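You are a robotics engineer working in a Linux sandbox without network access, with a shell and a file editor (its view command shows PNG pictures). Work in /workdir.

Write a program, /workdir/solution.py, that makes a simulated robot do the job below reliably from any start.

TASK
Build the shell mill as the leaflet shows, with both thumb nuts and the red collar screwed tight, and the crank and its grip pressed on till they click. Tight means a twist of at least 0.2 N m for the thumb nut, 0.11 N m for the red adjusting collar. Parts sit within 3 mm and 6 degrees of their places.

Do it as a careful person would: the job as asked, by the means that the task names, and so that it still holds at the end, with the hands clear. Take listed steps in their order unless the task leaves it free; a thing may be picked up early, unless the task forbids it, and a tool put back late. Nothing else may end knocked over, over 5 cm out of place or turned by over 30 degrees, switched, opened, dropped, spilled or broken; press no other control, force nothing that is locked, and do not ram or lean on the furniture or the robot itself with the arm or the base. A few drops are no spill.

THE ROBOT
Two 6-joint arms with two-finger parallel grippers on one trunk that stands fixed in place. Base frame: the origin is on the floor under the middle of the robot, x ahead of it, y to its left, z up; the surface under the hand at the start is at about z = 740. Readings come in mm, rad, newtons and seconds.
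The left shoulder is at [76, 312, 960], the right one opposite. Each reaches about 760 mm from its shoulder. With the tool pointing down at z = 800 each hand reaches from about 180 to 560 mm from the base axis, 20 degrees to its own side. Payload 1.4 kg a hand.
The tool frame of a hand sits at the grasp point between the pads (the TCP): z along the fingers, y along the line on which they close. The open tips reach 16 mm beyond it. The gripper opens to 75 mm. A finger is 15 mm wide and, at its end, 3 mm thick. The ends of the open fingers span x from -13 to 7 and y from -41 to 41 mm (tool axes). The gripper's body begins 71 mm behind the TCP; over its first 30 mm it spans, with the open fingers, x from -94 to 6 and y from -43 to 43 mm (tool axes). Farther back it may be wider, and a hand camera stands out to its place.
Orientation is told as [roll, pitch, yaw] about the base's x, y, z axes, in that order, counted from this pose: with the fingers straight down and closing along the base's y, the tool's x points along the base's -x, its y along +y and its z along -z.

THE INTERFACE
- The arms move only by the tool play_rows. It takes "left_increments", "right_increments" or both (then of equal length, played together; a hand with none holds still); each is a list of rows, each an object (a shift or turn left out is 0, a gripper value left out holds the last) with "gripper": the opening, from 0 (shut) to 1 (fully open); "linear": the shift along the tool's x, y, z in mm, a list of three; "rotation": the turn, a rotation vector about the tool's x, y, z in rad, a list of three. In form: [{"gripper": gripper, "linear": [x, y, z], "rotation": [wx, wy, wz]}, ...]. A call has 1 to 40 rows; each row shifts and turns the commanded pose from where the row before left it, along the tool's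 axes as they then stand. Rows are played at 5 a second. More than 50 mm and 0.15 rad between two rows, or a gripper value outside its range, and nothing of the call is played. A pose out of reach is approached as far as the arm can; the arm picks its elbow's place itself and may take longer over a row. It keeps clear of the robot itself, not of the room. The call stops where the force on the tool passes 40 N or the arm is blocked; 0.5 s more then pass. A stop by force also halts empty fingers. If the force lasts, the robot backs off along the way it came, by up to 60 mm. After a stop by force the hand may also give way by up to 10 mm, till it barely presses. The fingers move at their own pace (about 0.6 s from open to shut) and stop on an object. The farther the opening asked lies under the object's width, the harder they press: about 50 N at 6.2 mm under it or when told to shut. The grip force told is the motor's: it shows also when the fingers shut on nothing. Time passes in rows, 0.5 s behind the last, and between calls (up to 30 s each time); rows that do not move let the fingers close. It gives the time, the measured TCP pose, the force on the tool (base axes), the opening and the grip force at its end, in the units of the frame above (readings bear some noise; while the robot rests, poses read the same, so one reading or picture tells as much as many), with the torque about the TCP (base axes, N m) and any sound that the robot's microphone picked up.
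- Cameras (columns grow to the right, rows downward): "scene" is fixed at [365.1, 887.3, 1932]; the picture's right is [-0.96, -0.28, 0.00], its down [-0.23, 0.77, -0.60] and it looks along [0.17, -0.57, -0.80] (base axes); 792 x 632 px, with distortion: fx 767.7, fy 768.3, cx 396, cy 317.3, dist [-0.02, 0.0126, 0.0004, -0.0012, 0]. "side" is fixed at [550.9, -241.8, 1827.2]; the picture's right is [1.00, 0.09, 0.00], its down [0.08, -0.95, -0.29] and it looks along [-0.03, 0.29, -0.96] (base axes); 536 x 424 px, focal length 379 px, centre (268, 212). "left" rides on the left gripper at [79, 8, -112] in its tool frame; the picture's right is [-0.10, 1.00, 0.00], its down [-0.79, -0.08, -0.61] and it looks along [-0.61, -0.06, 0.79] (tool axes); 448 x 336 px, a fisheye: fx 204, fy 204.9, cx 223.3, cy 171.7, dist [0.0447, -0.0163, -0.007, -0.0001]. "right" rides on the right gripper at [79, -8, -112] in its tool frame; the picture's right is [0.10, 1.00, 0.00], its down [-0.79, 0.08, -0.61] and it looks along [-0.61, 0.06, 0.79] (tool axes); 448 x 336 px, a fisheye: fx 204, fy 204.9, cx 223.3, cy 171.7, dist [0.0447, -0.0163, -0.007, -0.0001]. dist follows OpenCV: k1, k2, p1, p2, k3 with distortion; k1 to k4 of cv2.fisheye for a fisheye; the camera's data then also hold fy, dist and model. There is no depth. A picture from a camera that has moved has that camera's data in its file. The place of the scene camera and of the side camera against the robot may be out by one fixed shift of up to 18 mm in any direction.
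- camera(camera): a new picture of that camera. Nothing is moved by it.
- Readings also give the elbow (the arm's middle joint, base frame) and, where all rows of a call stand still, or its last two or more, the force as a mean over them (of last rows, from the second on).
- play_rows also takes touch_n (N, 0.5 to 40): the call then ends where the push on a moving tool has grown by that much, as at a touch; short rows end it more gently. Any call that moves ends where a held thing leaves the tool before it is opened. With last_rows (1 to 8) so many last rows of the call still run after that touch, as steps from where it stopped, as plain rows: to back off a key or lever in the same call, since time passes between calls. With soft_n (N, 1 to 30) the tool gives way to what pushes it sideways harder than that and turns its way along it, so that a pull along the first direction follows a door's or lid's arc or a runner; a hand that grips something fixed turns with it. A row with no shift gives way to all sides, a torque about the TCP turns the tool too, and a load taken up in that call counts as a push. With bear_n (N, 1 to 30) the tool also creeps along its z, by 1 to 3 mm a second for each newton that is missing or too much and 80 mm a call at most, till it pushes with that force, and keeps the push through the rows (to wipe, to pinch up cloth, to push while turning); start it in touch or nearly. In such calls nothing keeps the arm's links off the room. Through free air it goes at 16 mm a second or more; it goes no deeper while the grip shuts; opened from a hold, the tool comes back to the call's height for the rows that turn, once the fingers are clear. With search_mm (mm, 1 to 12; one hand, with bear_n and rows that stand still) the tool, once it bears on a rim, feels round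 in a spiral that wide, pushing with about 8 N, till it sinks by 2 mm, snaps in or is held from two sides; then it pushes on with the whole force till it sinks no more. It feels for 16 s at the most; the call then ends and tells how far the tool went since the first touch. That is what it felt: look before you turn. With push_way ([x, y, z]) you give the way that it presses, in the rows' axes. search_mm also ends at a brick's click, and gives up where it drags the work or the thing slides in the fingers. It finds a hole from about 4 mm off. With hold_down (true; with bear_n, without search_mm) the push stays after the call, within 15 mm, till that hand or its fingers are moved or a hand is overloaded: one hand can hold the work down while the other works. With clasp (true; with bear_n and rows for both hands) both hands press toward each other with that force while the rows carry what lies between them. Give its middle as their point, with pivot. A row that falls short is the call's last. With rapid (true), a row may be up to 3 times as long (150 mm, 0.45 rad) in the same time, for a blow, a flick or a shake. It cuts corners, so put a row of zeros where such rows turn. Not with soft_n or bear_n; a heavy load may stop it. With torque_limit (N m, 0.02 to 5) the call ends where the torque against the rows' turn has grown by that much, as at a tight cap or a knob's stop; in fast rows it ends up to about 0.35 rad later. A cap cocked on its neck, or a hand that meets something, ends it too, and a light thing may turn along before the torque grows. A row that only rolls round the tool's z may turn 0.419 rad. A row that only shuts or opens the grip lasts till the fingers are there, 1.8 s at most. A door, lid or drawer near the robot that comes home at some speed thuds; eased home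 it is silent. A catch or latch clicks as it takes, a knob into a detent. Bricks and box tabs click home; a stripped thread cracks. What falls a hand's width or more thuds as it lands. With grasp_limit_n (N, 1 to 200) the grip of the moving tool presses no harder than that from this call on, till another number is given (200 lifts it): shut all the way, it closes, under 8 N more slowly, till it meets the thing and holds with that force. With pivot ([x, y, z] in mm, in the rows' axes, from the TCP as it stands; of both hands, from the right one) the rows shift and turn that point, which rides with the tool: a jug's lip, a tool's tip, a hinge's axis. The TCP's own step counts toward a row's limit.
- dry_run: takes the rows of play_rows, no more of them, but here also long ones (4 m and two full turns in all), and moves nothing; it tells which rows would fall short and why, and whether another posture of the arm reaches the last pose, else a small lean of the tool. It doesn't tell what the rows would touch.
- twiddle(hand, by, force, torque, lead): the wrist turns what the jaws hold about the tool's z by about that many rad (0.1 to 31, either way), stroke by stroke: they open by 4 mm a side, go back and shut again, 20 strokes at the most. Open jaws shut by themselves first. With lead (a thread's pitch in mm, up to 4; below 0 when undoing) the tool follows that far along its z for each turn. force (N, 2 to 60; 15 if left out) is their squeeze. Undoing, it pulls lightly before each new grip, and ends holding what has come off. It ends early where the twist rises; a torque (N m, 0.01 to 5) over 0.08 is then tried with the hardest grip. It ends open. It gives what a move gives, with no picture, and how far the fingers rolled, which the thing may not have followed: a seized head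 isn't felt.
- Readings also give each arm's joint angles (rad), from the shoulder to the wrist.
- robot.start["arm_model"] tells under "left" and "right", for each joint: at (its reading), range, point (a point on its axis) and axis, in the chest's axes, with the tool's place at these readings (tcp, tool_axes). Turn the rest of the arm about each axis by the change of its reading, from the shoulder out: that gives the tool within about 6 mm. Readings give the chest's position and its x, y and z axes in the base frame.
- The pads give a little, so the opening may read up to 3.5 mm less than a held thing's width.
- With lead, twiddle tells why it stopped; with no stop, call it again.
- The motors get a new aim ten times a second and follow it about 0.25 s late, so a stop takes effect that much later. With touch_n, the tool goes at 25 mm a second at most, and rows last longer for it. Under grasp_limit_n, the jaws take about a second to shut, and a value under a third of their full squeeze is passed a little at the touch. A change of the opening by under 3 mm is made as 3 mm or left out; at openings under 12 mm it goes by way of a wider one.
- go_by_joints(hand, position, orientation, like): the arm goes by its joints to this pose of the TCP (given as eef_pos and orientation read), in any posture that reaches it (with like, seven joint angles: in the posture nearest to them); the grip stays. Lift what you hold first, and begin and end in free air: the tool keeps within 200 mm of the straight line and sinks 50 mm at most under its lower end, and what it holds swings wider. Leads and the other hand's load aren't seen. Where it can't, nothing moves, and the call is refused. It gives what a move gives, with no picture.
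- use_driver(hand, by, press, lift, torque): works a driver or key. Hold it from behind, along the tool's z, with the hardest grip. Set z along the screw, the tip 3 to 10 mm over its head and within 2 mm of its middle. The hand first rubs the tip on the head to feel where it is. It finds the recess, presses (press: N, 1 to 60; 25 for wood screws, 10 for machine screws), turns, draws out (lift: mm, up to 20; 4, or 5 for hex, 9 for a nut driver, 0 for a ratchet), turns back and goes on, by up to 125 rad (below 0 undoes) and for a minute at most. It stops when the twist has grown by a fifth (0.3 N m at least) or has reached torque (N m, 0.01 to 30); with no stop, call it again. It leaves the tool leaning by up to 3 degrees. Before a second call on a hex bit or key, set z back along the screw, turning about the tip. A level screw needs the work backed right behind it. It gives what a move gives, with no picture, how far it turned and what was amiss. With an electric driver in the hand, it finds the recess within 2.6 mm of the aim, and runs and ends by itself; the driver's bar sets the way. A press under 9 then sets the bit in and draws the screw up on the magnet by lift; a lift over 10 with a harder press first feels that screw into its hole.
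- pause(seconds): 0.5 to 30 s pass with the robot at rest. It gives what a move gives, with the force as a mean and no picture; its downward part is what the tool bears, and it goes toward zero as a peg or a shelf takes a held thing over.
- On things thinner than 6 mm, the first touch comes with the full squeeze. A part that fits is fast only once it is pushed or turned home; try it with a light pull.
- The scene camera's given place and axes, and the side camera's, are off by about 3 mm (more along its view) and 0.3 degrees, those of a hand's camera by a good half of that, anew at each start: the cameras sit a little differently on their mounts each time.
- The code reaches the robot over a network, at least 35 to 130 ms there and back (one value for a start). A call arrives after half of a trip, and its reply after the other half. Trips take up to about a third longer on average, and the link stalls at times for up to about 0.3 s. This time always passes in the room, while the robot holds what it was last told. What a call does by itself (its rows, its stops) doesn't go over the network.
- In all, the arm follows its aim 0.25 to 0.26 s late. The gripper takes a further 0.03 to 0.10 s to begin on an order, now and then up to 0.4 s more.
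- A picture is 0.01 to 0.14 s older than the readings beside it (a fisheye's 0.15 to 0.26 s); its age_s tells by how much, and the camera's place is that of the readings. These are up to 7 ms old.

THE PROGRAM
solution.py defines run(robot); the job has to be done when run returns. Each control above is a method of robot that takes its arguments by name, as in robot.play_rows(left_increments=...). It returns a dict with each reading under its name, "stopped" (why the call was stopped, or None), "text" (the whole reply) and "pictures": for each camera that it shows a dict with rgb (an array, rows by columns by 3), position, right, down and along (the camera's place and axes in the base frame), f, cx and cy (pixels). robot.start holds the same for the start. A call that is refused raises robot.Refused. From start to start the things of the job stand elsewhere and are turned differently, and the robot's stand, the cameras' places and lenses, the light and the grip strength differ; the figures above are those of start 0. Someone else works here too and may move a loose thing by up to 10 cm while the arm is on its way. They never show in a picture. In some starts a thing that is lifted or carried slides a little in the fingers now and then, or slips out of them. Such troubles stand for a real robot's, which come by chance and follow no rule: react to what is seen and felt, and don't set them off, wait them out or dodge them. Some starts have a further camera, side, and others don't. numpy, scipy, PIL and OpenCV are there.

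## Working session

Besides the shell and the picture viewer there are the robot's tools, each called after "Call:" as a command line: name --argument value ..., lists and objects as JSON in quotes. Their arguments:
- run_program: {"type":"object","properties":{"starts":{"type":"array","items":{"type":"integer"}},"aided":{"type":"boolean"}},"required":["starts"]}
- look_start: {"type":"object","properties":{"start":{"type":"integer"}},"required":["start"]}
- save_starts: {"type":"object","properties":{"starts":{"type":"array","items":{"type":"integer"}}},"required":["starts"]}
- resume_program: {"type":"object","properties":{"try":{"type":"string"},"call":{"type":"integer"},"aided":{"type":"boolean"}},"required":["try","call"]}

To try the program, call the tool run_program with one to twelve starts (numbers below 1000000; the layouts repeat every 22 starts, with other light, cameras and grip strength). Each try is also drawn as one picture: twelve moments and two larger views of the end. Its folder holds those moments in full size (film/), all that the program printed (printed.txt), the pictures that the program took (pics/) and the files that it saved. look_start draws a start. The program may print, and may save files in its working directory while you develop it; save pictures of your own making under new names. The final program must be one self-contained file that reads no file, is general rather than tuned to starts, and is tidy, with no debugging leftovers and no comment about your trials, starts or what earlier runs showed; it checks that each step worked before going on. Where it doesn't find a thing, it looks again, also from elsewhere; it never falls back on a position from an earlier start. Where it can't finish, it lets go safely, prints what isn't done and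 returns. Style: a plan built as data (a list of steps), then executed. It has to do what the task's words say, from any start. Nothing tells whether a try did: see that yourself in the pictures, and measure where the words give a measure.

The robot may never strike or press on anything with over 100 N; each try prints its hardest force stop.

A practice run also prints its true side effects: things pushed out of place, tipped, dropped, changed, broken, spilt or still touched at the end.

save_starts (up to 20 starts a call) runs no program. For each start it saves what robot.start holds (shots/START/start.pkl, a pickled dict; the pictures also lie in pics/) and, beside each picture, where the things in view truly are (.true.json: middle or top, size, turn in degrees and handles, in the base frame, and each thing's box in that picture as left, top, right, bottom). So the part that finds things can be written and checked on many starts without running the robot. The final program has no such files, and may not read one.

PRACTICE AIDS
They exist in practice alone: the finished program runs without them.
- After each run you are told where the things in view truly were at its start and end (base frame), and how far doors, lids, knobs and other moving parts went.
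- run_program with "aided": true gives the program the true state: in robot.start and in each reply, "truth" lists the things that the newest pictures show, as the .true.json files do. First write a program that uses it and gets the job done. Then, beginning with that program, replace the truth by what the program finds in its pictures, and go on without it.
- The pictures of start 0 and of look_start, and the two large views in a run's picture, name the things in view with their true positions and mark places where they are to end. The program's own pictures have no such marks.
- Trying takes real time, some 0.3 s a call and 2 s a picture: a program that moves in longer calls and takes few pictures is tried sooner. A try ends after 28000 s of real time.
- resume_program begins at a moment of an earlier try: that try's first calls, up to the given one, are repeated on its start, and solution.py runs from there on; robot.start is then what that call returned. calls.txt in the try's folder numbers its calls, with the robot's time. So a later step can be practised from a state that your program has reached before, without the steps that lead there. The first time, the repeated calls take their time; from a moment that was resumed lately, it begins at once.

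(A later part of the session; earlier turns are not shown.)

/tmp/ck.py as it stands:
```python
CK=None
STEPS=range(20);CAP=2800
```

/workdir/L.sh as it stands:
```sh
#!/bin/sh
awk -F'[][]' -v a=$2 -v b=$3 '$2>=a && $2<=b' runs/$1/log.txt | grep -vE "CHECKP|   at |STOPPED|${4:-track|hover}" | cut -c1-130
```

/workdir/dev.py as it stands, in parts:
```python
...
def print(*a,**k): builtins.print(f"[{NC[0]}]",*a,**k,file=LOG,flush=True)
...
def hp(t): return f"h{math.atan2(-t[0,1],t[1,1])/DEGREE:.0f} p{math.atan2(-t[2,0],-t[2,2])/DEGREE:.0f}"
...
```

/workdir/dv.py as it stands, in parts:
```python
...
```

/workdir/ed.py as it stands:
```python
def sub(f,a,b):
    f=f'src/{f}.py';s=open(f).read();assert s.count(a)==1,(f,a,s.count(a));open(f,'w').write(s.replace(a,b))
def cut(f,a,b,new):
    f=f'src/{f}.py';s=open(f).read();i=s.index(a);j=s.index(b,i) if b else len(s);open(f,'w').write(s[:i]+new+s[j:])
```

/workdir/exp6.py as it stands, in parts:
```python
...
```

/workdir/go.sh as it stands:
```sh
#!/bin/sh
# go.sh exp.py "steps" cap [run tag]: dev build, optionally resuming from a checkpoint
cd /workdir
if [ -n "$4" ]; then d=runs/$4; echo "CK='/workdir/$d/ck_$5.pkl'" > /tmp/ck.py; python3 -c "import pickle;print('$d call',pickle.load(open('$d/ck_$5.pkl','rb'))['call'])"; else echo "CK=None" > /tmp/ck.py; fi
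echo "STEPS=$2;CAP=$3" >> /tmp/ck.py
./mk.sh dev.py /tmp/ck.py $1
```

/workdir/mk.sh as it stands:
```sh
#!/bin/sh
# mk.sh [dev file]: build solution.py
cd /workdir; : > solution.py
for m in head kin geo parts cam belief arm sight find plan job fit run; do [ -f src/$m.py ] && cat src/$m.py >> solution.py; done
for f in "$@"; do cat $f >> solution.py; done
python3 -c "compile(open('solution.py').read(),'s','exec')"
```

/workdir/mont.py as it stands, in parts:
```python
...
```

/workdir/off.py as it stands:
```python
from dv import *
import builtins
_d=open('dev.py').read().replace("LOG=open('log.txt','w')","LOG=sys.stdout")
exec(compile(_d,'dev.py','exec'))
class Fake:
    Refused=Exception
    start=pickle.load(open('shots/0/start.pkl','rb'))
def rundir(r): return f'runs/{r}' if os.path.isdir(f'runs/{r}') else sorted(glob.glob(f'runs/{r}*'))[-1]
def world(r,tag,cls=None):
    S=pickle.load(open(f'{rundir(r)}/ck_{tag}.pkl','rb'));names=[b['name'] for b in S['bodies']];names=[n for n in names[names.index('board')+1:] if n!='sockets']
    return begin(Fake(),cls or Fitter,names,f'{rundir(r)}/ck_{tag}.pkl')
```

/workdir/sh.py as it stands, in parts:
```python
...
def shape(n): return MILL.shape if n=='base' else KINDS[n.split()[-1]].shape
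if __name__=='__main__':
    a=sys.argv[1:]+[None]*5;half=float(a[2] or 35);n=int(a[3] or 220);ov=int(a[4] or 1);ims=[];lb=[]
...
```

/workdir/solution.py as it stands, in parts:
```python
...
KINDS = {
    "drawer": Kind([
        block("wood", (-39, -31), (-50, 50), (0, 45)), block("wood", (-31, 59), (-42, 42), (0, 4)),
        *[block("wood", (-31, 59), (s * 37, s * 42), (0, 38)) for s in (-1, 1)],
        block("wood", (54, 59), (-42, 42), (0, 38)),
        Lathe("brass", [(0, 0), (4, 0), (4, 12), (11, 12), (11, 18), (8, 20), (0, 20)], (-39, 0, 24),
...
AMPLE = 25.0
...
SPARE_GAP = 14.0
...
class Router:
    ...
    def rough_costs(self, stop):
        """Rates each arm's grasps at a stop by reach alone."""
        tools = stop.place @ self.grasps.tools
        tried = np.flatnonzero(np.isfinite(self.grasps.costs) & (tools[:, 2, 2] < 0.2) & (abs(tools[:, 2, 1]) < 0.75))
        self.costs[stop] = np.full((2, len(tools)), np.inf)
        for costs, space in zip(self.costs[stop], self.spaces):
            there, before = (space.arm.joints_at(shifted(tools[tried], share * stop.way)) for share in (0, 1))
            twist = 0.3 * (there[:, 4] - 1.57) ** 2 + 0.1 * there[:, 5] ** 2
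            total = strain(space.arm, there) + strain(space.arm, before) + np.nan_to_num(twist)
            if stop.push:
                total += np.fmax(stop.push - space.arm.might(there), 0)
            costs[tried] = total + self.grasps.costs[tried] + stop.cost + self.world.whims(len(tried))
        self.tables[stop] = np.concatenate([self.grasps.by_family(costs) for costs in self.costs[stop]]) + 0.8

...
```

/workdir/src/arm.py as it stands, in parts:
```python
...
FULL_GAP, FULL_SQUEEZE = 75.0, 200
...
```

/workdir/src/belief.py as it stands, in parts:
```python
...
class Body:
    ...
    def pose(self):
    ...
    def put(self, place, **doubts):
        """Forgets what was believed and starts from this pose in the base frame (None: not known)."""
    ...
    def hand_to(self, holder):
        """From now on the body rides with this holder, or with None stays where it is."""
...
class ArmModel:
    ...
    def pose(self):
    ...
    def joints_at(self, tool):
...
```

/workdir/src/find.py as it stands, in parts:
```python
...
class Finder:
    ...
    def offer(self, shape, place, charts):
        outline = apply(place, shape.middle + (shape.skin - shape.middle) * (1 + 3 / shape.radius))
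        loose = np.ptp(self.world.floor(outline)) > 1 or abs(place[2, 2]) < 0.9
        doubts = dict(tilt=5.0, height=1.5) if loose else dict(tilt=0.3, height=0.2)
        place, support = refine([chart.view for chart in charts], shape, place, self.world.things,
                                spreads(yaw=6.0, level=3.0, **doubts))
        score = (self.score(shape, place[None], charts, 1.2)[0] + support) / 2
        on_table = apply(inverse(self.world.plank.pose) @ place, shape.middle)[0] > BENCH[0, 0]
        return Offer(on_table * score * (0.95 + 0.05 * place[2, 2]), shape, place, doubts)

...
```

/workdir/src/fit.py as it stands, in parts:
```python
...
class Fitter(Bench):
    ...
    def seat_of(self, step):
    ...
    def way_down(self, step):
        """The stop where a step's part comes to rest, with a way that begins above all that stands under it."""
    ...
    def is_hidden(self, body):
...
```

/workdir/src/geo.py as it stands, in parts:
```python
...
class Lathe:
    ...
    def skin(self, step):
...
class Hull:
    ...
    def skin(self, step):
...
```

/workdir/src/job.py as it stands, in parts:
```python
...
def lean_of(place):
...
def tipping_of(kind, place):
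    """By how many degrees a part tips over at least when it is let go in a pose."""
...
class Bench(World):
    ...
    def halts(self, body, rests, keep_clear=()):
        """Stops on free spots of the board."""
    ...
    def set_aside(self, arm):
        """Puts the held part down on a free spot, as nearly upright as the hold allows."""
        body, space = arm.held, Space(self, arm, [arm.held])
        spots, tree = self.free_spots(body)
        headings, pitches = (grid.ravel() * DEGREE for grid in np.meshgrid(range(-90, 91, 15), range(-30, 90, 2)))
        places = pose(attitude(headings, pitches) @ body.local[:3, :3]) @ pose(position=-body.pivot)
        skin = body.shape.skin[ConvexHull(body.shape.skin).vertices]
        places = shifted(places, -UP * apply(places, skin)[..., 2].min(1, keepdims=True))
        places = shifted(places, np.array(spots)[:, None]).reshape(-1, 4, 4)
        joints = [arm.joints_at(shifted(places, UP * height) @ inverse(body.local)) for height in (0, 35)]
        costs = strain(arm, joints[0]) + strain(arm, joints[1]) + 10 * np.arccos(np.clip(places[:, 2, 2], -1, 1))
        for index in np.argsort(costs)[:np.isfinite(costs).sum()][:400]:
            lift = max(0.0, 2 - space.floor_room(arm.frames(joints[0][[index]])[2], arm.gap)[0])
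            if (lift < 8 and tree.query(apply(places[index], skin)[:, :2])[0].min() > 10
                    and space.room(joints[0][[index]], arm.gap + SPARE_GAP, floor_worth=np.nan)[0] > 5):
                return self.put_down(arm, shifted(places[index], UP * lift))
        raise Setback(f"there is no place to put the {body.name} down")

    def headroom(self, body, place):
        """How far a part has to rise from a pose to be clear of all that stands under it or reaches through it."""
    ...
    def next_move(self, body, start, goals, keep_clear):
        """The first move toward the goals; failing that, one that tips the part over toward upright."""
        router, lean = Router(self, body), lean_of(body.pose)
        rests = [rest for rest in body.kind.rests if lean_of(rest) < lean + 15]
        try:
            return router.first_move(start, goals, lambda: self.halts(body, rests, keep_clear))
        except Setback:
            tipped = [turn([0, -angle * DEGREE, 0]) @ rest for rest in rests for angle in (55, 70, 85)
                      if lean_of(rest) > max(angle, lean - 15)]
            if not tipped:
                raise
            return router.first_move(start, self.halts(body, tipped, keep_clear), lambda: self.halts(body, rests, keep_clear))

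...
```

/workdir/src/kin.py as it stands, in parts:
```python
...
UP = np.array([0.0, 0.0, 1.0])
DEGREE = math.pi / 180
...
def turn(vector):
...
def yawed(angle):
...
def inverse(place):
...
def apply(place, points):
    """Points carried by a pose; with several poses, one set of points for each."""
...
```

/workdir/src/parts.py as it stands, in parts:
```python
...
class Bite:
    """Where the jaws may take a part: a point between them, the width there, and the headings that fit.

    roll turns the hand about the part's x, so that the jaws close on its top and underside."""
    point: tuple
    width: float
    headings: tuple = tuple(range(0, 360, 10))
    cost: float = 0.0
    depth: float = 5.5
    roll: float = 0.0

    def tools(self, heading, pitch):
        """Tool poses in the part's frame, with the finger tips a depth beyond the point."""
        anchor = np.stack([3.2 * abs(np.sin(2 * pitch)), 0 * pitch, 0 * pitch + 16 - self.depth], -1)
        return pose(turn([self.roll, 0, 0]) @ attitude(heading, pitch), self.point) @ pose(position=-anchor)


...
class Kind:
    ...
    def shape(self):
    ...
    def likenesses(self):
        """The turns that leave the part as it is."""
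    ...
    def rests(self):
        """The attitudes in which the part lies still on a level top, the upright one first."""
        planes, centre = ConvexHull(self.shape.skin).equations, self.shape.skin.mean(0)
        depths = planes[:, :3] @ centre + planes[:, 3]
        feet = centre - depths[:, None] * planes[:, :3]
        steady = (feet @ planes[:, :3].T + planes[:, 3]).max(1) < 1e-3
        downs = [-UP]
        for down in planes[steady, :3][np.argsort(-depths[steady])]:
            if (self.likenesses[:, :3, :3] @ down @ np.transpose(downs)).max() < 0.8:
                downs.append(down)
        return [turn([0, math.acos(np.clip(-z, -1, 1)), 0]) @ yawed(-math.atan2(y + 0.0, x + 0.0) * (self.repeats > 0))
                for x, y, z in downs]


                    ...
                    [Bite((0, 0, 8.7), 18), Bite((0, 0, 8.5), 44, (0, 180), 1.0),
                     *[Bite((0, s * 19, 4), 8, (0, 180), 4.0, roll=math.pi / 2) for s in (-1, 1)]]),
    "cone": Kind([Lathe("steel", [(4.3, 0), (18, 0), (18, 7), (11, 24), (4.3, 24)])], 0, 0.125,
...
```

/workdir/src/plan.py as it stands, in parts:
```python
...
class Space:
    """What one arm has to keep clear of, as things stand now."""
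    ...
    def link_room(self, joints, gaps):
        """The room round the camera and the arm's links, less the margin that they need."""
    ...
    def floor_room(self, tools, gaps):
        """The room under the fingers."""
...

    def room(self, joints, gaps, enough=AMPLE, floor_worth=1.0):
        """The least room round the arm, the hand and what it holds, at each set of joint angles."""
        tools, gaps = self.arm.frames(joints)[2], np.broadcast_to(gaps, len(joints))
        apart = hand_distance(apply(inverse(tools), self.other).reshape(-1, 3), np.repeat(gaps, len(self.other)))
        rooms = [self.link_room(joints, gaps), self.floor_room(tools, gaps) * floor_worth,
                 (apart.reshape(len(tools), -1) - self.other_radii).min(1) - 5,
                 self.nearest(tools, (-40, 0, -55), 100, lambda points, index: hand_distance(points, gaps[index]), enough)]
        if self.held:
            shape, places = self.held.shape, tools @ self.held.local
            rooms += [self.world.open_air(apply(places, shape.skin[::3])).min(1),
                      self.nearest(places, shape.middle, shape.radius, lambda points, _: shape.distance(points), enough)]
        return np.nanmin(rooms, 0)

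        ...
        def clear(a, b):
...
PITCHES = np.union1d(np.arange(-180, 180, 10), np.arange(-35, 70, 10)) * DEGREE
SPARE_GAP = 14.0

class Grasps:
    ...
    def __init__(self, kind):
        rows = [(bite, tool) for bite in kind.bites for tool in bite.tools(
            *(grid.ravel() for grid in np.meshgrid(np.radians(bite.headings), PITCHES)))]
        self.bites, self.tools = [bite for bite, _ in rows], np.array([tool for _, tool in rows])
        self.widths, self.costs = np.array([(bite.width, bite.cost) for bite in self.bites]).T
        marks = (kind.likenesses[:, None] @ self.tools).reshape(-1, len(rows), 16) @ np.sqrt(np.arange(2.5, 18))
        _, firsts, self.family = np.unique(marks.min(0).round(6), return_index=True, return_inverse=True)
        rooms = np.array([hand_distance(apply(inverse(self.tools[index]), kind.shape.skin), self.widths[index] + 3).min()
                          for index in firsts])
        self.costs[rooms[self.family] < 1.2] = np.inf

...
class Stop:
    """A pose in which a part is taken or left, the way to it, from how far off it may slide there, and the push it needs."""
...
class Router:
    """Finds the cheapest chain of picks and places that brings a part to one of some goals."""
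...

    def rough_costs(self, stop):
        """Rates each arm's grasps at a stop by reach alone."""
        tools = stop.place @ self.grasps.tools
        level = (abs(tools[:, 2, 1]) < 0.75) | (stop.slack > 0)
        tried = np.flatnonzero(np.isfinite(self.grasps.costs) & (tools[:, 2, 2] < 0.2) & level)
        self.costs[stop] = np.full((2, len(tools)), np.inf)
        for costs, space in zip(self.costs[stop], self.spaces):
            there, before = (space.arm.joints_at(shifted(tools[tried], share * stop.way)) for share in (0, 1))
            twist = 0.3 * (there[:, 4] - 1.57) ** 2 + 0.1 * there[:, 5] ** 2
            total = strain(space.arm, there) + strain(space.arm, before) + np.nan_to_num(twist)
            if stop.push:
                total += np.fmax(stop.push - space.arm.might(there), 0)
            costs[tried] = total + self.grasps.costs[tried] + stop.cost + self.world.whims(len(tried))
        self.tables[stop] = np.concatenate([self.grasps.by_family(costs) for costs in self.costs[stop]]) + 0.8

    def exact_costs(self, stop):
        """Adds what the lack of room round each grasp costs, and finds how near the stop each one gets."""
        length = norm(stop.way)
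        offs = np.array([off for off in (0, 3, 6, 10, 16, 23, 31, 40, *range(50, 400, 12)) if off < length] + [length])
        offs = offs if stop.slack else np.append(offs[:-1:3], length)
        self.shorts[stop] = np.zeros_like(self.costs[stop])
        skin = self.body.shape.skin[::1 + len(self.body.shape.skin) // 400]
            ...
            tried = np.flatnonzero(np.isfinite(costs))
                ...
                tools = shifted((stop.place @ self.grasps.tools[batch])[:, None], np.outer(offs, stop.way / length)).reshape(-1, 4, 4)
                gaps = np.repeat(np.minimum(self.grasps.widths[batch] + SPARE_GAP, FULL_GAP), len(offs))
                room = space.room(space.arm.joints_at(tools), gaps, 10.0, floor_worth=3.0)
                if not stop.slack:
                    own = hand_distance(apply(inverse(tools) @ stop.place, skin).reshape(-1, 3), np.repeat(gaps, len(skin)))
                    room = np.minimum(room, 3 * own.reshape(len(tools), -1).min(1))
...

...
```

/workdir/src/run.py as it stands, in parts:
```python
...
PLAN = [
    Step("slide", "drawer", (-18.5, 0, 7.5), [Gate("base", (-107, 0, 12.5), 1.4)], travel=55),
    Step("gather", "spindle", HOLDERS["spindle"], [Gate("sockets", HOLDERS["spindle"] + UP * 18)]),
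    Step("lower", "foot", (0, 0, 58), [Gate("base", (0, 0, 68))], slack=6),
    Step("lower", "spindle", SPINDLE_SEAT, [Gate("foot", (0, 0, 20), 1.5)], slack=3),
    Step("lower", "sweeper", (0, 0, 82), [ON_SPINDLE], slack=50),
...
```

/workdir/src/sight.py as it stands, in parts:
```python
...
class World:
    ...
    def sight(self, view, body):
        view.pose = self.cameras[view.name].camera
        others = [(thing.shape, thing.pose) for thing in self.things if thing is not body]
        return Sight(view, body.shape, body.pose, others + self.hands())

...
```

```bash
cd /workdir && cat > r1.py <<'E'
# offline routing of the whole plan
from off import *
import io,contextlib,off,dv
SAID=[];dv.print=off.print=lambda *a:SAID.append(" ".join(map(str,a)))
def sim(r,only=None):
    w=world(r,'0');out=[]
    for s in PLAN[2:]:
        b=w.parts[s.part]
        if b.fitted or not b.known: continue
        if s.part=='foot': w.parts['drawer'].put(w.seat_of(PLAN[0]))
        p=apply(inverse(w.mill.pose),b.middle).round();t=time.process_time()
        if (not only or s.part in only) and not w.is_hidden(b):
          try:
            st=Stop(b.pose,UP*max(32.,w.headroom(b,b.pose)));goal=w.way_down(s)
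            SAID.clear()
            m=w.next_move(b,st,[goal],());x=SAID[0].split();c=float(x[-5])
            if c>6: out.append(f"{s.part}({p[0]:.0f},{p[1]:.0f},t{lean_of(b.pose):.0f}):{c}/n{x[-3]}/w{m.bite.width}")
          except Setback: out.append(f"{s.part}({p[0]:.0f},{p[1]:.0f},t{lean_of(b.pose):.0f}):FAIL")
        b.put(w.seat_of(s));b.hand_to(w.mill)
    builtins.print(r,*out,flush=True)
if __name__=='__main__':
    for r in sys.argv[1:]: sim(r)
E
L=$(for i in $(seq 0 21); do ls -d runs/*_start$i/ck_0.pkl 2>/dev/null | tail -1 | cut -d/ -f2; done); echo $L; echo $L | OMP_NUM_THREADS=1 xargs -n 11 -P 2 python3 r1.py
```

```text
028_start0 028_start1 029_start2 030_start3 028_start4 028_start5 028_start7 030_start9 030_start10 030_start11 028_start12 030_start15 030_start16 030_start18 027_start20 030_start21
028_start0 foot(-224,-51,t2):6.8/n1/w22 sweeper(-213,-198,t0):12.2/n1/w18 cone(-103,224,t0):6.1/n1/w36 housing(35,261,t0):7.8/n1/w60
030_start15 foot(-160,-49,t0):7.0/n1/w22 sweeper(98,-251,t15):13.7/n1/w18 cone(-79,441,t1):6.7/n1/w36 housing(3,260,t0):7.8/n1/w60 grip(-200,-502,t180):7.6/n1/w27.4
028_start1 foot(-245,111,t1):11.1/n2/w22 sweeper(-194,-151,t0):10.9/n1/w44 cone(-119,200,t0):6.3/n1/w36 worm(119,-253,t86):9.4/n2/w23 housing(82,301,t2):9.3/n1/w60 right nut(-246,-38,t18):7.3/n1/w27.6
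030_start16 foot(62,140,t0):12.5/n2/w22 sweeper(-205,-273,t0):11.4/n1/w18 cone(-44,248,t0):7.5/n1/w36 housing(35,261,t0):7.9/n1/w60 right nut(-250,60,t90):9.2/n2/w27.6
029_start2 foot(-118,-42,t0):7.0/n1/w22 sweeper(-229,-156,t3):9.7/n1/w44 cone(-185,211,t0):6.1/n1/w36 housing(-131,400,t1):14.2/n3/w60
030_start18 foot(-255,152,t76):7.6/n1/w22 sweeper(-196,-268,t0):10.8/n1/w44 cone(-104,435,t2):6.2/n1/w36 housing(61,334,t0):10.3/n2/w60 hopper(-27,-408,t0):7.4/n1/w21
030_start3 sweeper(-223,-223,t2):10.8/n1/w44 cone(-184,217,t0):6.1/n1/w36 housing(23,253,t0):7.8/n1/w60 right nut(-245,4,t19):6.9/n1/w27.6
027_start20 foot(-14,152,t0):7.7/n1/w22 sweeper(-220,-323,t0):11.9/n1/w18 cone(-195,306,t0):6.6/n1/w36 housing(35,261,t0):9.4/n1/w60 right nut(-245,-25,t20):8.0/n1/w27.6
028_start4 foot(-114,-63,t0):7.1/n1/w22 sweeper(-232,-313,t2):10.4/n1/w44 housing(35,261,t0):8.6/n1/w60
030_start21 sweeper(-195,-165,t0):12.4/n1/w18 cone(-97,199,t0):7.6/n1/w36 housing(35,260,t0):7.8/n1/w60
028_start5 foot(-143,-36,t0):7.0/n1/w22 sweeper(-201,-155,t0):12.5/n1/w18 cone(-106,434,t1):6.2/n1/w36 housing(36,260,t0):10.3/n2/w60
028_start7 foot(-137,-47,t0):7.0/n1/w22 sweeper(-207,-235,t0):12.0/n1/w44 cone(-92,306,t0):6.9/n1/w36 collar(63,325,t0):8.0/n2/w38
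030_start9 foot(-199,92,t0):7.4/n1/w22 sweeper(-250,-115,t0):24.0/n4/w44 cone(-243,206,t28):7.7/n1/w36 housing(58,420,t2):10.4/n2/w60
030_start10 foot(-129,-62,t0):7.0/n1/w22 sweeper(86,-183,t1):11.5/n1/w44 cone(17,458,t17):7.3/n1/w36 housing(35,261,t1):7.9/n1/w60 right nut(-243,-30,t45):6.4/n1/w27.6 crank(-243,-173,t4):8.3/n1/w22
030_start11 sweeper(-171,-113,t0):11.3/n1/w44 cone(-243,199,t26):12.5/n2/w36 housing(68,421,t0):10.8/n1/w60
028_start12 foot(-212,85,t0):7.0/n1/w22 sweeper(104,-174,t87):FAIL cone(-101,201,t0):6.1/n1/w36 housing(35,261,t0):7.8/n1/w60 crank(-211,-94,t5):7.1/n1/w22
```

```bash
cd /workdir && grep -A1 "route sweeper" runs/030_start9/log.txt | cut -c1-150; cat > t1.py <<'E'
from off import *
def prep(r,i):
    w=world(r,'0')
    for s in PLAN[:i]: w.parts[s.part].put(w.seat_of(s))
    return w,PLAN[i],w.parts[PLAN[i].part]
def show(R,st,n,sel):
    R.rough_costs(st);c0=R.costs[st].copy();R.exact_costs(st);c=R.costs[st];T=st.place@R.grasps.tools
    for s in (0,1):
        ok=np.isfinite(c[s])&sel
        builtins.print(n,s,(np.isfinite(c0[s])&sel).sum(),ok.sum(),[(int(R.grasps.family[k]),(T[k,:3,2]*10).round().astype(int).tolist(),round(c[s][k],1)) for k in np.flatnonzero(ok)][:14])
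w,s,b=prep('028_start12',4);R=Router(w,b);sel=R.grasps.widths==8
builtins.print(b.pose,np.isfinite(R.grasps.costs[sel]).sum(),sel.sum())
show(R,Stop(b.pose,UP*32),'start',sel);show(R,w.way_down(s),'goal',sel)
E
python3 t1.py
```

```text
[236]   route sweeper cost 24.1 n 4 checked 61
[236]   move right (0, 0, 8.5) from [-250. -116.   -3.] h1 p0 to [-208. -104.    0.] h60 p-0 short 0.0 cpu 7.1
--
[255]   route sweeper cost 11.3 n 1 checked 2
[255]   move left (0, 0, 8.5) from [-208. -104.    6.] h-120 p50 to [ 0.  0. 82.] h-0 p50 short 31.0 cpu 0.5
[[   0.03    0.09    1.    658.72]
 [  -0.33    0.94   -0.07 -187.21]
 [  -0.94   -0.33    0.05  747.83]
 [   0.      0.      0.      1.  ]] 96 188
start 0 0 0 []
start 1 0 0 []
goal 0 13 8 [(22, [9, 3, 0], 13.3), (35, [10, 2, 0], 10.6), (42, [10, 0, 0], 7.6), (44, [10, -2, 0], 8.9), (46, [9, -4, 0], 11.0), (50, [9, -5, 0], 11.6), (82, [10, 2, 0], 10.3), (104, [9, 3, 0], 11.7)]
goal 1 20 8 [(44, [10, -2, 0], 10.3), (46, [9, -4, 0], 11.7), (60, [9, -4, 0], 13.0), (68, [10, -2, 0], 10.5), (79, [10, 0, 0], 7.6), (82, [10, 2, 0], 8.9), (104, [9, 3, 0], 11.0), (134, [9, 5, 0], 11.6)]
```

```bash
cd /workdir && cat > e1.py <<'E'
from ed import *
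sub('parts','''and the headings that fit.

    roll turns the hand about the part's x, so that the jaws close on its top and underside."""''','''and the headings that fit.

    graze is how far the finger tips may be aimed below the top that the part lies on."""''')
sub('parts','    roll: float = 0.0\n','    graze: float = 0.0\n')
sub('parts','turn([self.roll, 0, 0]) @ attitude','attitude')
sub('parts','*[Bite((0, s * 19, 4), 8, (0, 180), 4.0, roll=math.pi / 2) for s in (-1, 1)]]','Bite((0, 0, 4), 43, (-20, 20, 160, 200), 9.0, depth=9, graze=3)]')
sub('plan','''        level = (abs(tools[:, 2, 1]) < 0.75) | (stop.slack > 0)
''','')
sub('plan','& level)','& (abs(tools[:, 2, 1]) < 0.75))')
sub('plan','self.widths, self.costs = np.array([(bite.width, bite.cost) for','self.widths, self.costs, self.grazes = np.array([(bite.width, bite.cost, bite.graze) for')
sub('plan','''                room = space.room(space.arm.joints_at(tools), gaps, 10.0, floor_worth=3.0)
''','''                under = space.floor_room(tools, gaps) + np.repeat(self.grasps.grazes[batch], len(offs))
                room = np.minimum(space.room(space.arm.joints_at(tools), gaps, 10.0, floor=False), 3 * under)
''')
sub('plan','enough=AMPLE, floor_worth=1.0):','enough=AMPLE, floor=True):')
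sub('plan','''self.floor_room(tools, gaps) * floor_worth,
                 (apart''','''(apart''')
sub('plan','''        if self.held:
            shape, places''','''        if floor:
            rooms.append(self.floor_room(tools, gaps))
        if self.held:
            shape, places''')
sub('job','floor_worth=np.nan','floor=False')
sub('job','(55, 70, 85)','(40, 55, 70, 85)')
E
python3 e1.py; cat > t2.py <<'E'
from off import *
def route(r,tag,i):
    w=world(r,tag);s=PLAN[i];b=w.parts[s.part];w.setbacks=0
    for k in range(4):
        start=Stop(b.pose,UP*max(32,w.headroom(b,b.pose)));g=[w.way_down(s)]
        try: m=w.next_move(b,start,g,())
        except Setback as e: builtins.print(e);break
        builtins.print('   lean',round(lean_of(b.pose)),'->',round(lean_of(m.place)),'take y',(b.pose@m.grasp)[:3,1],'leave y',(m.place@m.grasp)[:3,1],'floor',Space(w,m.arm).floor_room((b.pose@m.grasp)[None],57))
        if m.stop in g: break
        if tipping_of(b.kind,m.place)>4: break
        else: b.put(m.place)
    return w
route(sys.argv[1],sys.argv[2],int(sys.argv[3]))
E
python3 t2.py 028_start12 f192 4; grep -E "CHECKP|sweeper" runs/028_start12/log.txt | head -12 | cut -c1-200
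```

```text
no grasp brings the sweeper to its place
[45] found drawer:0.48 foot:0.69 sweeper:0.39(t47) cone:0.68 worm:0.68 housing:0.76 ring:0.45(t3) hopper:0.62 guard:0.75 bridge:0.71 top:0.68 collar:0.73 crank:0.59(t4) grip:0.53 left nut:0.78 right n
[52] found sweeper:0.49(t87)
[52] CHECKPOINT 0 t 110.3 cpu 25
[129] CHECKPOINT 1 t 224.6 cpu 30
[157] CHECKPOINT 2 t 276.6 cpu 32
[189] CHECKPOINT 3 t 326.0 cpu 34
[192]   confirm sweeper 0.54
[192] Setback: no grasp brings the sweeper to its place
[192] CHECKPOINT f192 t 334.2 cpu 35
[196]   confirm sweeper 0.53
[196] Setback: no grasp brings the sweeper to its place
[196] CHECKPOINT f196 t 344.2 cpu 36
```

```bash
cd /workdir && cat > t1.py <<'E'
from off import *
w=world('028_start12','f192');s=PLAN[4];b=w.parts['sweeper'];w.setbacks=0
R=Router(w,b);sel=R.grasps.widths==43
builtins.print(b.pose,w.plank.pose[2,3],np.isfinite(R.grasps.costs[sel]).sum(),sel.sum())
st=Stop(b.pose,UP*32);R.rough_costs(st);c=R.costs[st][1].copy();sp=R.spaces[1]
for k in np.flatnonzero(np.isfinite(c)&sel):
    T=(b.pose@R.grasps.tools[k])[None];j=sp.arm.joints_at(T)
    builtins.print(T[0,:3,1],hp(T[0]),c[k].round(1),sp.floor_room(T,57),sp.room(j,57,floor=False),sp.link_room(j,np.array([57.])))
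E
python3 t1.py
```

```text
[[   0.05    0.09    0.99  658.31]
 [  -0.33    0.94   -0.07 -188.02]
 [  -0.94   -0.33    0.08  748.12]
 [   0.      0.      0.      1.  ]] 749.0 188 188
[ 0.1   0.77 -0.63] h-7 p96 12.8 [-44.96] [-89.18] [-89.18]
[0.07 1.   0.02] h-4 p34 9.3 [-1.87] [25.] [37.52]
[ 0.1   0.77 -0.63] h-7 p46 12.8 [-17.26] [-25.25] [-25.25]
[0.07 1.   0.02] h-4 p44 9.0 [-1.18] [13.02] [13.02]
[ 0.1   0.77 -0.63] h-7 p56 9.2 [-16.65] [-32.77] [-32.77]
[0.07 1.   0.02] h-4 p54 9.0 [-0.43] [-12.69] [-12.69]
[ 0.1   0.77 -0.63] h-7 p66 9.2 [-17.39] [-32.06] [-32.06]
[0.07 1.   0.02] h-4 p64 9.0 [0.24] [-38.96] [-38.96]
[ 0.1   0.77 -0.63] h-7 p76 9.2 [-24.76] [-52.24] [-52.24]
[0.07 1.   0.02] h-4 p74 9.0 [-0.79] [-65.02] [-65.02]
[ 0.1   0.77 -0.63] h-7 p86 9.4 [-34.31] [-71.52] [-71.52]
[0.07 1.   0.02] h-4 p84 9.4 [-5.16] [-90.02] [-90.02]
```

```bash
cd /workdir && cat >> t1.py <<'E'
builtins.print([ (r[2].round(2)) for r in b.kind.rests])
R.exact_costs(st);builtins.print(R.costs[st][1][np.isfinite(R.costs[st][1])])
g=w.way_down(s);R.rough_costs(g);R.exact_costs(g);builtins.print(R.costs[g][:,sel].min(1))
E
python3 t1.py | tail -3
```

```text
[array([0., 0., 1.]), array([-0.,  0., -1.]), array([-0.96, -0.28,  0.  ]), array([-0., -1.,  0.])]
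[10.48  9.52]
[9.27 9.27]
```

```bash
cd /workdir && python3 - <<'E'
from ed import *
sub('parts','(-20, 20, 160, 200), 9.0, depth=9, graze=3)','(-18, 18, 162, 198), 9.0, depth=9, graze=5)')
E
python3 t2.py 028_start12 f192 4; ./go.sh exp6.py "[4]" 700 028_start12 f192
```

```text
no grasp brings the sweeper to its place
runs/028_start12 call 192
```

```bash
cd /workdir && cat >> t1.py <<'E'
F=lambda st:np.flatnonzero(np.isfinite(R.tables[st]))
H=w.halts(b,b.kind.rests[2:3]);fam=F(st);builtins.print('fam',fam,len(H))
for h in H[:12]:
    R.rough_costs(h);a=R.tables[h][fam].copy();R.exact_costs(h);builtins.print(h.place[:3,3],h.place[:3,2],a,R.tables[h][fam],np.intersect1d(F(h),F(g)))
E
python3 t1.py | tail -13
```

```text
fam [1107 1154] 144
[ 606.75 -197.54  757.64] [1. 0. 0.] [10.31 10.31] [9.51 9.6 ] []
[ 607.53 -200.54  757.64] [0.87 0.5  0.  ] [10.33 10.32] [9.53 9.62] []
[ 609.7  -202.76  757.64] [0.5  0.87 0.  ] [10.47 10.69] [9.67 9.98] []
[ 612.7  -203.59  757.64] [0. 1. 0.] [inf inf] [inf inf] []
[ 615.7  -202.81  757.64] [-0.5   0.87  0.  ] [inf inf] [inf inf] []
[ 617.92 -200.63  757.64] [-0.87  0.5   0.  ] [inf inf] [inf inf] []
[ 618.75 -197.64  757.64] [-1.  0.  0.] [inf inf] [inf inf] []
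[ 617.97 -194.63  757.64] [-0.87 -0.5   0.  ] [inf inf] [inf inf] []
[ 615.79 -192.42  757.64] [-0.5  -0.87  0.  ] [inf inf] [inf inf] []
[ 612.8  -191.59  757.64] [-0. -1.  0.] [inf inf] [inf inf] []
[ 609.79 -192.37  757.64] [ 0.5  -0.87  0.  ] [13.41   inf] [inf inf] []
[ 607.58 -194.54  757.64] [ 0.87 -0.5   0.  ] [10.41 10.39] [9.61 9.68] []
```

```bash
cd /workdir && python3 - <<'E'
from ed import *
sub('plan','''        self.costs[stop] = np.full((2''','''        tried = tried[self.floor_room(tools[tried], tried) > 2.0]
        self.costs[stop] = np.full((2''')
sub('plan','''    def rough_costs(self, stop):
        """Rates each arm's grasps at a stop by reach alone."""''','''    def floor_room(self, tools, chosen):
        """The room under the fingers, which counts threefold."""
        return 3 * (self.spaces[0].floor_room(tools, self.grasps.gaps[chosen]) + self.grasps.grazes[chosen])

    def rough_costs(self, stop):
        """Rates each arm's grasps at a stop, leaving out the things round it."""''')
sub('plan','''                gaps = np.repeat(np.minimum(self.grasps.widths[batch] + SPARE_GAP, FULL_GAP), len(offs))
                under = space.floor_room(tools, gaps) + np.repeat(self.grasps.grazes[batch], len(offs))
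                room = np.minimum(space.room(space.arm.joints_at(tools), gaps, 10.0, floor=False), 3 * under)
''','''                chosen = np.repeat(batch, len(offs))
                gaps = self.grasps.gaps[chosen]
                room = np.minimum(space.room(space.arm.joints_at(tools), gaps, 10.0, floor=False), self.floor_room(tools, chosen))
''')
sub('plan','''        marks = (kind.likenesses''','''        self.gaps = np.minimum(self.widths + SPARE_GAP, FULL_GAP)
        marks = (kind.likenesses''')
E
python3 t2.py 028_start12 f192 4; ./go.sh exp6.py "[4]" 700 028_start12 f192
```

```text
  route sweeper cost 45.5 n 2 checked 53
[192]   move right (0, 0, 4) from [ 103. -175.   -1.] h-4 p44 to [-124. -324.    9.] h-0 p40 short 0.0 cpu 7.0
   lean 86 -> 90 take y [ 0.07  1.   -0.02] leave y [0.   1.   0.03] floor [-1.24]
  route sweeper cost 22.5 n 1 checked 52
[192]   move right (0, 0, 4) from [-118. -324.    8.] h-0 p-10 to [ 0.  0. 82.] h18 p80 short 0.0 cpu 6.6
   lean 90 -> 0 take y [0.   1.   0.03] leave y [-0.3   0.95 -0.  ] floor [-2.48]
runs/028_start12 call 192
```

Call:
resume_program --try "028_start12" --call 192 --aided true

```text
start 12: the program ran to its end; ended at 726 s after 162 calls; force stops 0; side effects: none; picture: runs/032_start12/film.png
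truly, at the start (base frame, mm): meal drawer middle [550.0, -180.0, 771.0], turned -90.0 degrees; brass foot bush middle [344.0, 84.0, 759.0], turned 153.0 degrees; mill spindle middle [580.0, 145.0, 822.0], turned -90.0 degrees; orange sweeper middle [657.0, -174.0, 749.0], turned -94.0 degrees; cone burr middle [454.0, 200.0, 761.0], turned 115.0 degrees; feed worm middle [508.0, -330.0, 761.0], turned 63.0 degrees; burr housing middle [590.0, 260.0, 765.0], turned -90.0 degrees; ring burr middle [349.0, -305.0, 762.0], turned -35.0 degrees; green hopper middle [628.0, -362.0, 769.0], turned -128.0 degrees; finger guard middle [363.0, 278.0, 756.0], turned -121.0 degrees; mill bridge middle [505.0, 260.0, 759.0], turned -90.0 degrees; white top bush middle [400.0, 89.0, 760.0], turned 176.0 degrees; burr brush middle [540.0, 370.0, 794.0], turned -90.0 degrees; thumb nut middle [375.0, 37.0, 756.0], turned 160.0 degrees; thumb nut middle [365.0, 190.0, 756.0], turned 65.0 degrees; red adjusting collar middle [422.0, 422.0, 760.0], turned -135.0 degrees
truly, at the end (base frame, mm): meal drawer middle [534.0, 1.0, 779.0], turned -90.0 degrees; brass foot bush middle [555.0, 0.0, 817.0], turned 101.0 degrees; mill spindle middle [555.0, 0.0, 883.0], turned -90.0 degrees; orange sweeper middle [650.0, -208.0, 749.0], turned -55.0 degrees; cone burr middle [454.0, 200.0, 761.0], turned 116.0 degrees; feed worm middle [508.0, -330.0, 761.0], turned 63.0 degrees; burr housing middle [590.0, 260.0, 765.0], turned -90.0 degrees; ring burr middle [349.0, -305.0, 762.0], turned -35.0 degrees; green hopper middle [628.0, -362.0, 769.0], turned -128.0 degrees; finger guard middle [363.0, 278.0, 756.0], turned -121.0 degrees; mill bridge middle [505.0, 260.0, 759.0], turned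 -90.0 degrees; white top bush middle [400.0, 89.0, 760.0], turned 176.0 degrees; burr brush middle [540.0, 370.0, 794.0], turned -90.0 degrees; thumb nut middle [478.0, 138.0, 756.0], turned -159.0 degrees; thumb nut middle [365.0, 190.0, 756.0], turned 66.0 degrees; red adjusting collar middle [422.0, 422.0, 760.0], turned -135.0 degrees
```

```bash
cd /workdir && ls -d runs/032*; ./L.sh 032_start12 0 2000 XX | head -60
```

```text
runs/032_start12
[194]   confirm sweeper 0.52
[194]   route sweeper cost 45.5 n 2 checked 53
[194]   move right (0, 0, 4) from [ 104. -174.   -1.] h-4 p44 to [-124. -324.    9.] h-0 p40 short 0.0 cpu 6.5
[197]   hover 0.54
[199]   hover 0.39
[200]   grasp miss [-0.09  0.1   1.31]
[201]   gap 28.2 43 52.6
[201] Setback: the jaws didn't close on the sweeper as planned
[210]   confirm sweeper 0.04
[214] found sweeper:0.47(t47)
[222] found sweeper:0.37(t60)
[229] found sweeper:0.37(t37)
[254] found sweeper:0.42(t82)
[261] found sweeper:0.34(t55)
[268] found sweeper:0.34(t34)
[275] found sweeper:0.33(t34)
[277]   confirm sweeper 0.3
[277]   route sweeper cost 5.1 n 1 checked 2
[277]   move right (0, 0, 8.5) from [  91. -184.    3.] h4 p31 to [ 0.  0. 82.] h-0 p70 short 0.0 cpu 0.4
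[280]   hover 0.60
[282]   hover 0.30
[283]   grasp miss [-0.57  0.56  2.11]
[284]   grasp miss [-1.15  0.02  0.62]
[285]   gap 28.6 44 53.1
[285] Setback: the jaws didn't close on the sweeper as planned
[293]   confirm sweeper 0.32
[293]   route sweeper cost 4.9 n 1 checked 2
[293]   move right (0, 0, 8.5) from [  92. -184.    2.] h3 p34 to [ 0. -0. 82.] h-0 p70 short 0.0 cpu 0.4
[296]   hover 0.28
[298]   hover 0.17
[299]   grasp miss [-0.61  0.39  1.47]
[300]   grasp miss [0.59 0.6  1.58]
[302]   gap 28.2 44 53.1
[302] Setback: the jaws didn't close on the sweeper as planned
[310]   confirm sweeper 0.05
[314] found sweeper:0.39(t82)
[320] found sweeper:0.40(t88)
[345] found sweeper:0.43(t80)
[352] found sweeper:0.30(t89)
[354]   confirm sweeper 0.34
[354] Setback: no grasp brings the sweeper to its place
[354] CRASH e)@m.place)[:3,3].round(),hp(m.place@m.grasp),'short',m.short,'cpu %.1f'%(time.process_time()-t));return m
```

```bash
cd /workdir && python3 sh.py 032_start12 194-199,210,216-222,280-282,293-298 32 200 2 "(98,-180,0)"
```

```text
Traceback (most recent call last):
  File "/workdir/sh.py", line 22, in <module>
    pts=[Sight(v,shape(k),p,v.hands+[(shape(j),q) for j,q in T.items() if j!=k]).points for k,p in T.items() if norm(apply(p,shape(k).middle)-c)<150] if o else []
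                                                                                                                             ~~~~~^^^
  File "/workdir/sh.py", line 11, in shape
    def shape(n): return MILL.shape if n=='base' else KINDS[n.split()[-1]].shape
                                                      ~~~~~^^^^^^^^^^^^^^^
KeyError: 'sockets'
```

View /workdir/v/a.jpg

```text
The path /workdir/v/a.jpg does not exist. Please provide a valid path.
```

```bash
cd /workdir && sed -i "s/if n=='base' else KINDS/if n=='base' else SOCKETS.shape if n=='sockets' else KINDS/" sh.py && python3 sh.py 032_start12 194-199,210,216-222,280-282,293-298 32 220 2 "(98,-180,0)"
```

```text
(no output)
```

View /workdir/v/a.jpg

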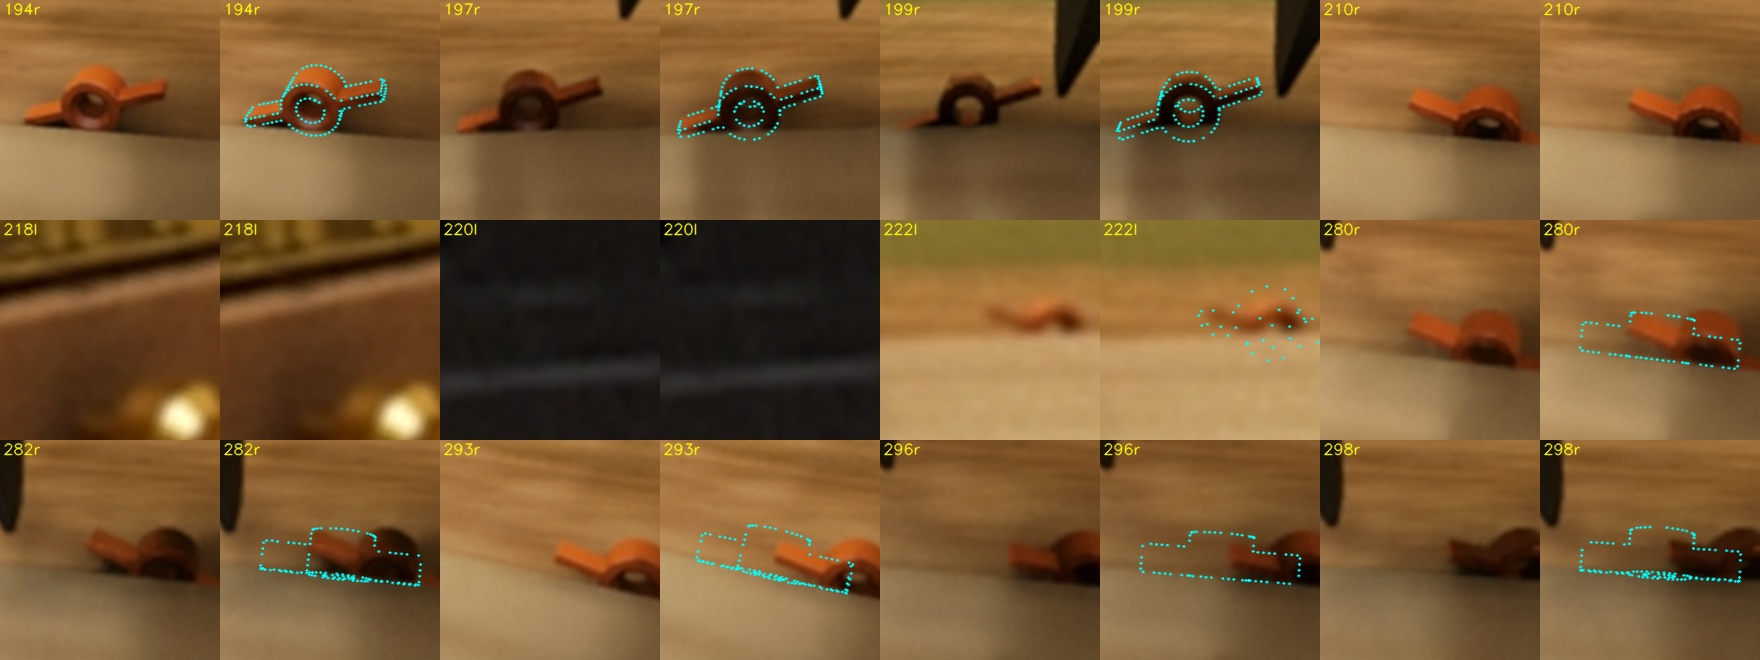

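```bash
cd /workdir && python3 - <<'E'
from ed import *
sub('parts','Bite((0, 0, 4), 43, (-18, 18, 162, 198), 9.0, depth=9, graze=5)]','''*[Bite(yawed(h * DEGREE) @ (0, s * 6, 4), 30, (h, h + 180), 6.0, depth=3.5, graze=5)
                       for h in (-20, 20) for s in (-1, 1)]]''')
sub('parts','graze is how far the finger tips may be aimed below the top that the part lies on.','graze is how far the finger tips may ride up on the part as they shut.')
sub('plan','''        tried = tried[self.floor_room(tools[tried], tried) > 2.0]
''','''        tried = tried[FLOOR_WORTH * self.spaces[0].floor_room(tools[tried], self.grasps.gaps[tried]) > 2.0]
''')
cut('plan','    def floor_room(self, tools, chosen):','    def rough_costs','')
sub('plan','''                chosen = np.repeat(batch, len(offs))
                gaps = self.grasps.gaps[chosen]
                room = np.minimum(space.room(space.arm.joints_at(tools), gaps, 10.0, floor=False), self.floor_room(tools, chosen))
''','''                gaps = np.repeat(self.grasps.gaps[batch], len(offs))
                room = space.room(space.arm.joints_at(tools), gaps, 10.0, FLOOR_WORTH)
''')
sub('plan','enough=AMPLE, floor=True):','enough=AMPLE, floor_worth=1.0):')
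sub('plan','''(apart.reshape''','''self.floor_room(tools, gaps) * floor_worth,
                 (apart.reshape''')
sub('plan','''        if floor:
            rooms.append(self.floor_room(tools, gaps))
''','')
sub('job','floor=False','floor_worth=np.nan')
sub('plan','SPARE_GAP = 14.0','SPARE_GAP, FLOOR_WORTH = 14.0, 3.0')
sub('plan','self.widths, self.costs, self.grazes =','self.widths, self.costs, grazes =')
sub('plan','rooms[self.family] < 1.2]','rooms[self.family] + grazes < 1.2]')
sub('sight','''for thing in self.things if thing is not body]
        return Sight''','''for thing in (self.plank, *self.things) if thing is not body]
        return Sight''')
sub('find','shape, place, self.world.things,','shape, place, [self.world.plank, *self.world.things],')
E
cat > t1.py <<'E'
from dv import *
for n,k in KINDS.items():
    planes, centre = ConvexHull(k.shape.skin).equations, k.shape.skin.mean(0)
    depths = planes[:, :3] @ centre + planes[:, 3]
    feet = centre - depths[:, None] * planes[:, :3]
    steady = (feet @ planes[:, :3].T + planes[:, 3]).max(1) < 1e-3
    for th in (.8,.9):
        downs=[-UP]
        for down in planes[steady, :3][np.argsort(-depths[steady])]:
            if (k.likenesses[:, :3, :3] @ down @ np.transpose(downs)).max() < th: downs.append(down)
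        print(n,th,[(round(math.degrees(math.acos(np.clip(-z,-1,1)))),round(math.degrees(math.atan2(y,x)))) for x,y,z in downs[1:]],end='  ')
    print()
E
python3 t1.py
```

```text
drawer 0.8 [(176, 0), (90, -85), (90, 85), (90, 0), (90, -155), (90, 155)]  drawer 0.9 [(176, 0), (90, -85), (90, 85), (90, 0), (90, -155), (90, 155)]  
foot 0.8 [(180, 180), (69, 180)]  foot 0.9 [(180, 180), (69, 180), (36, 112)]  
spindle 0.8 [(92, -20), (180, 180)]  spindle 0.9 [(92, -20), (180, 180)]  
sweeper 0.8 [(180, 0), (90, 16), (90, 90)]  sweeper 0.9 [(180, 0), (90, 16), (90, -16), (90, 90)]  
cone 0.8 [(180, 180), (112, -8)]  cone 0.9 [(180, 180), (112, -8)]  
worm 0.8 [(90, -42), (180, 0)]  worm 0.9 [(90, -42), (180, 0)]  
housing 0.8 [(180, 0), (90, 15)]  housing 0.9 [(180, 0), (90, 15), (90, 165)]  
ring 0.8 [(180, 0), (90, -87)]  ring 0.9 [(180, 0), (90, -87)]  
hopper 0.8 [(180, 0), (61, -155), (61, -19)]  hopper 0.9 [(180, 0), (61, -155), (61, -19)]  
guard 0.8 [(180, 0), (90, 154)]  guard 0.9 [(180, 0), (90, 154), (90, -58)]  
bridge 0.8 [(90, -180), (180, 180), (139, -13)]  bridge 0.9 [(90, -180), (180, 180), (139, -13)]  
top 0.8 [(180, 180), (72, -141)]  top 0.9 [(180, 180), (72, -141)]  
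nut 0.8 [(180, 180), (90, -116)]  nut 0.9 [(180, 180), (90, -116)]  
collar 0.8 [(180, 0), (90, 8)]  collar 0.9 [(180, 0), (90, 8)]  
crank 0.8 [(90, -177), (90, -3), (177, 82)]  crank 0.9 [(90, -177), (90, -3), (177, 82)]  
grip 0.8 [(81, -101), (180, 180)]  grip 0.9 [(81, -101), (180, 180), (154, 153)]  
brush 0.8 [(88, -115), (180, 0)]  brush 0.9 [(88, -115), (180, 0)]  
```

```bash
cd /workdir && python3 - <<'E'
from ed import *
sub('parts','.max() < 0.8:','.max() < (0.9 if self.repeats else 0.8):')
E
python3 t2.py 028_start12 f192 4; ./go.sh exp6.py "[4]" 600 028_start12 f192
```

```text
  route sweeper cost 35.6 n 2 checked 3
[192]   move right [ 2.05 -5.64  4.  ] from [ 103. -175.   -1.] h-4 p44 to [-133. -401.    9.] h-30 p40 short 0.0 cpu 4.0
   lean 86 -> 90 take y [0.07 1.   0.02] leave y [0.5  0.86 0.06] floor [2.65]
  route sweeper cost 17.3 n 1 checked 3
[192]   move right [ 2.05 -5.64  4.  ] from [-128. -404.    8.] h-30 p-10 to [ 0. -0. 82.] h20 p80 short 0.0 cpu 3.6
   lean 90 -> 0 take y [0.5  0.86 0.06] leave y [-0.33  0.94  0.  ] floor [1.53]
runs/028_start12 call 192
```

Call:
resume_program --try "028_start12" --call 192 --aided true

```text
start 12: the program ran to its end; ended at 445 s after 81 calls; force stops 0; side effects: smill sweeper is still touched; picture: runs/033_start12/film.png
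truly, at the start (base frame, mm): meal drawer middle [550.0, -180.0, 771.0], turned -90.0 degrees; brass foot bush middle [344.0, 84.0, 759.0], turned 153.0 degrees; mill spindle middle [580.0, 145.0, 822.0], turned -90.0 degrees; orange sweeper middle [657.0, -174.0, 749.0], turned -94.0 degrees; cone burr middle [454.0, 200.0, 761.0], turned 115.0 degrees; feed worm middle [508.0, -330.0, 761.0], turned 63.0 degrees; burr housing middle [590.0, 260.0, 765.0], turned -90.0 degrees; ring burr middle [349.0, -305.0, 762.0], turned -35.0 degrees; green hopper middle [628.0, -362.0, 769.0], turned -128.0 degrees; finger guard middle [363.0, 278.0, 756.0], turned -121.0 degrees; mill bridge middle [505.0, 260.0, 759.0], turned -90.0 degrees; white top bush middle [400.0, 89.0, 760.0], turned 176.0 degrees; burr brush middle [540.0, 370.0, 794.0], turned -90.0 degrees; thumb nut middle [375.0, 37.0, 756.0], turned 160.0 degrees; thumb nut middle [365.0, 190.0, 756.0], turned 65.0 degrees; red adjusting collar middle [422.0, 422.0, 760.0], turned -135.0 degrees
truly, at the end (base frame, mm): meal drawer middle [534.0, 1.0, 779.0], turned -90.0 degrees; brass foot bush middle [555.0, 0.0, 817.0], turned 103.0 degrees; mill spindle middle [556.0, 0.0, 883.0], turned -80.0 degrees; orange sweeper middle [557.0, 0.0, 958.0], turned -91.0 degrees; cone burr middle [454.0, 200.0, 761.0], turned 116.0 degrees; feed worm middle [508.0, -330.0, 761.0], turned 63.0 degrees; burr housing middle [590.0, 260.0, 765.0], turned -90.0 degrees; ring burr middle [349.0, -305.0, 762.0], turned -35.0 degrees; green hopper middle [628.0, -362.0, 769.0], turned -128.0 degrees; finger guard middle [363.0, 278.0, 756.0], turned -121.0 degrees; mill bridge middle [505.0, 260.0, 759.0], turned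 -90.0 degrees; white top bush middle [400.0, 89.0, 760.0], turned 176.0 degrees; burr brush middle [540.0, 370.0, 794.0], turned -90.0 degrees; thumb nut middle [478.0, 138.0, 756.0], turned -159.0 degrees; thumb nut middle [365.0, 190.0, 756.0], turned 66.0 degrees; red adjusting collar middle [422.0, 422.0, 760.0], turned -135.0 degrees
```

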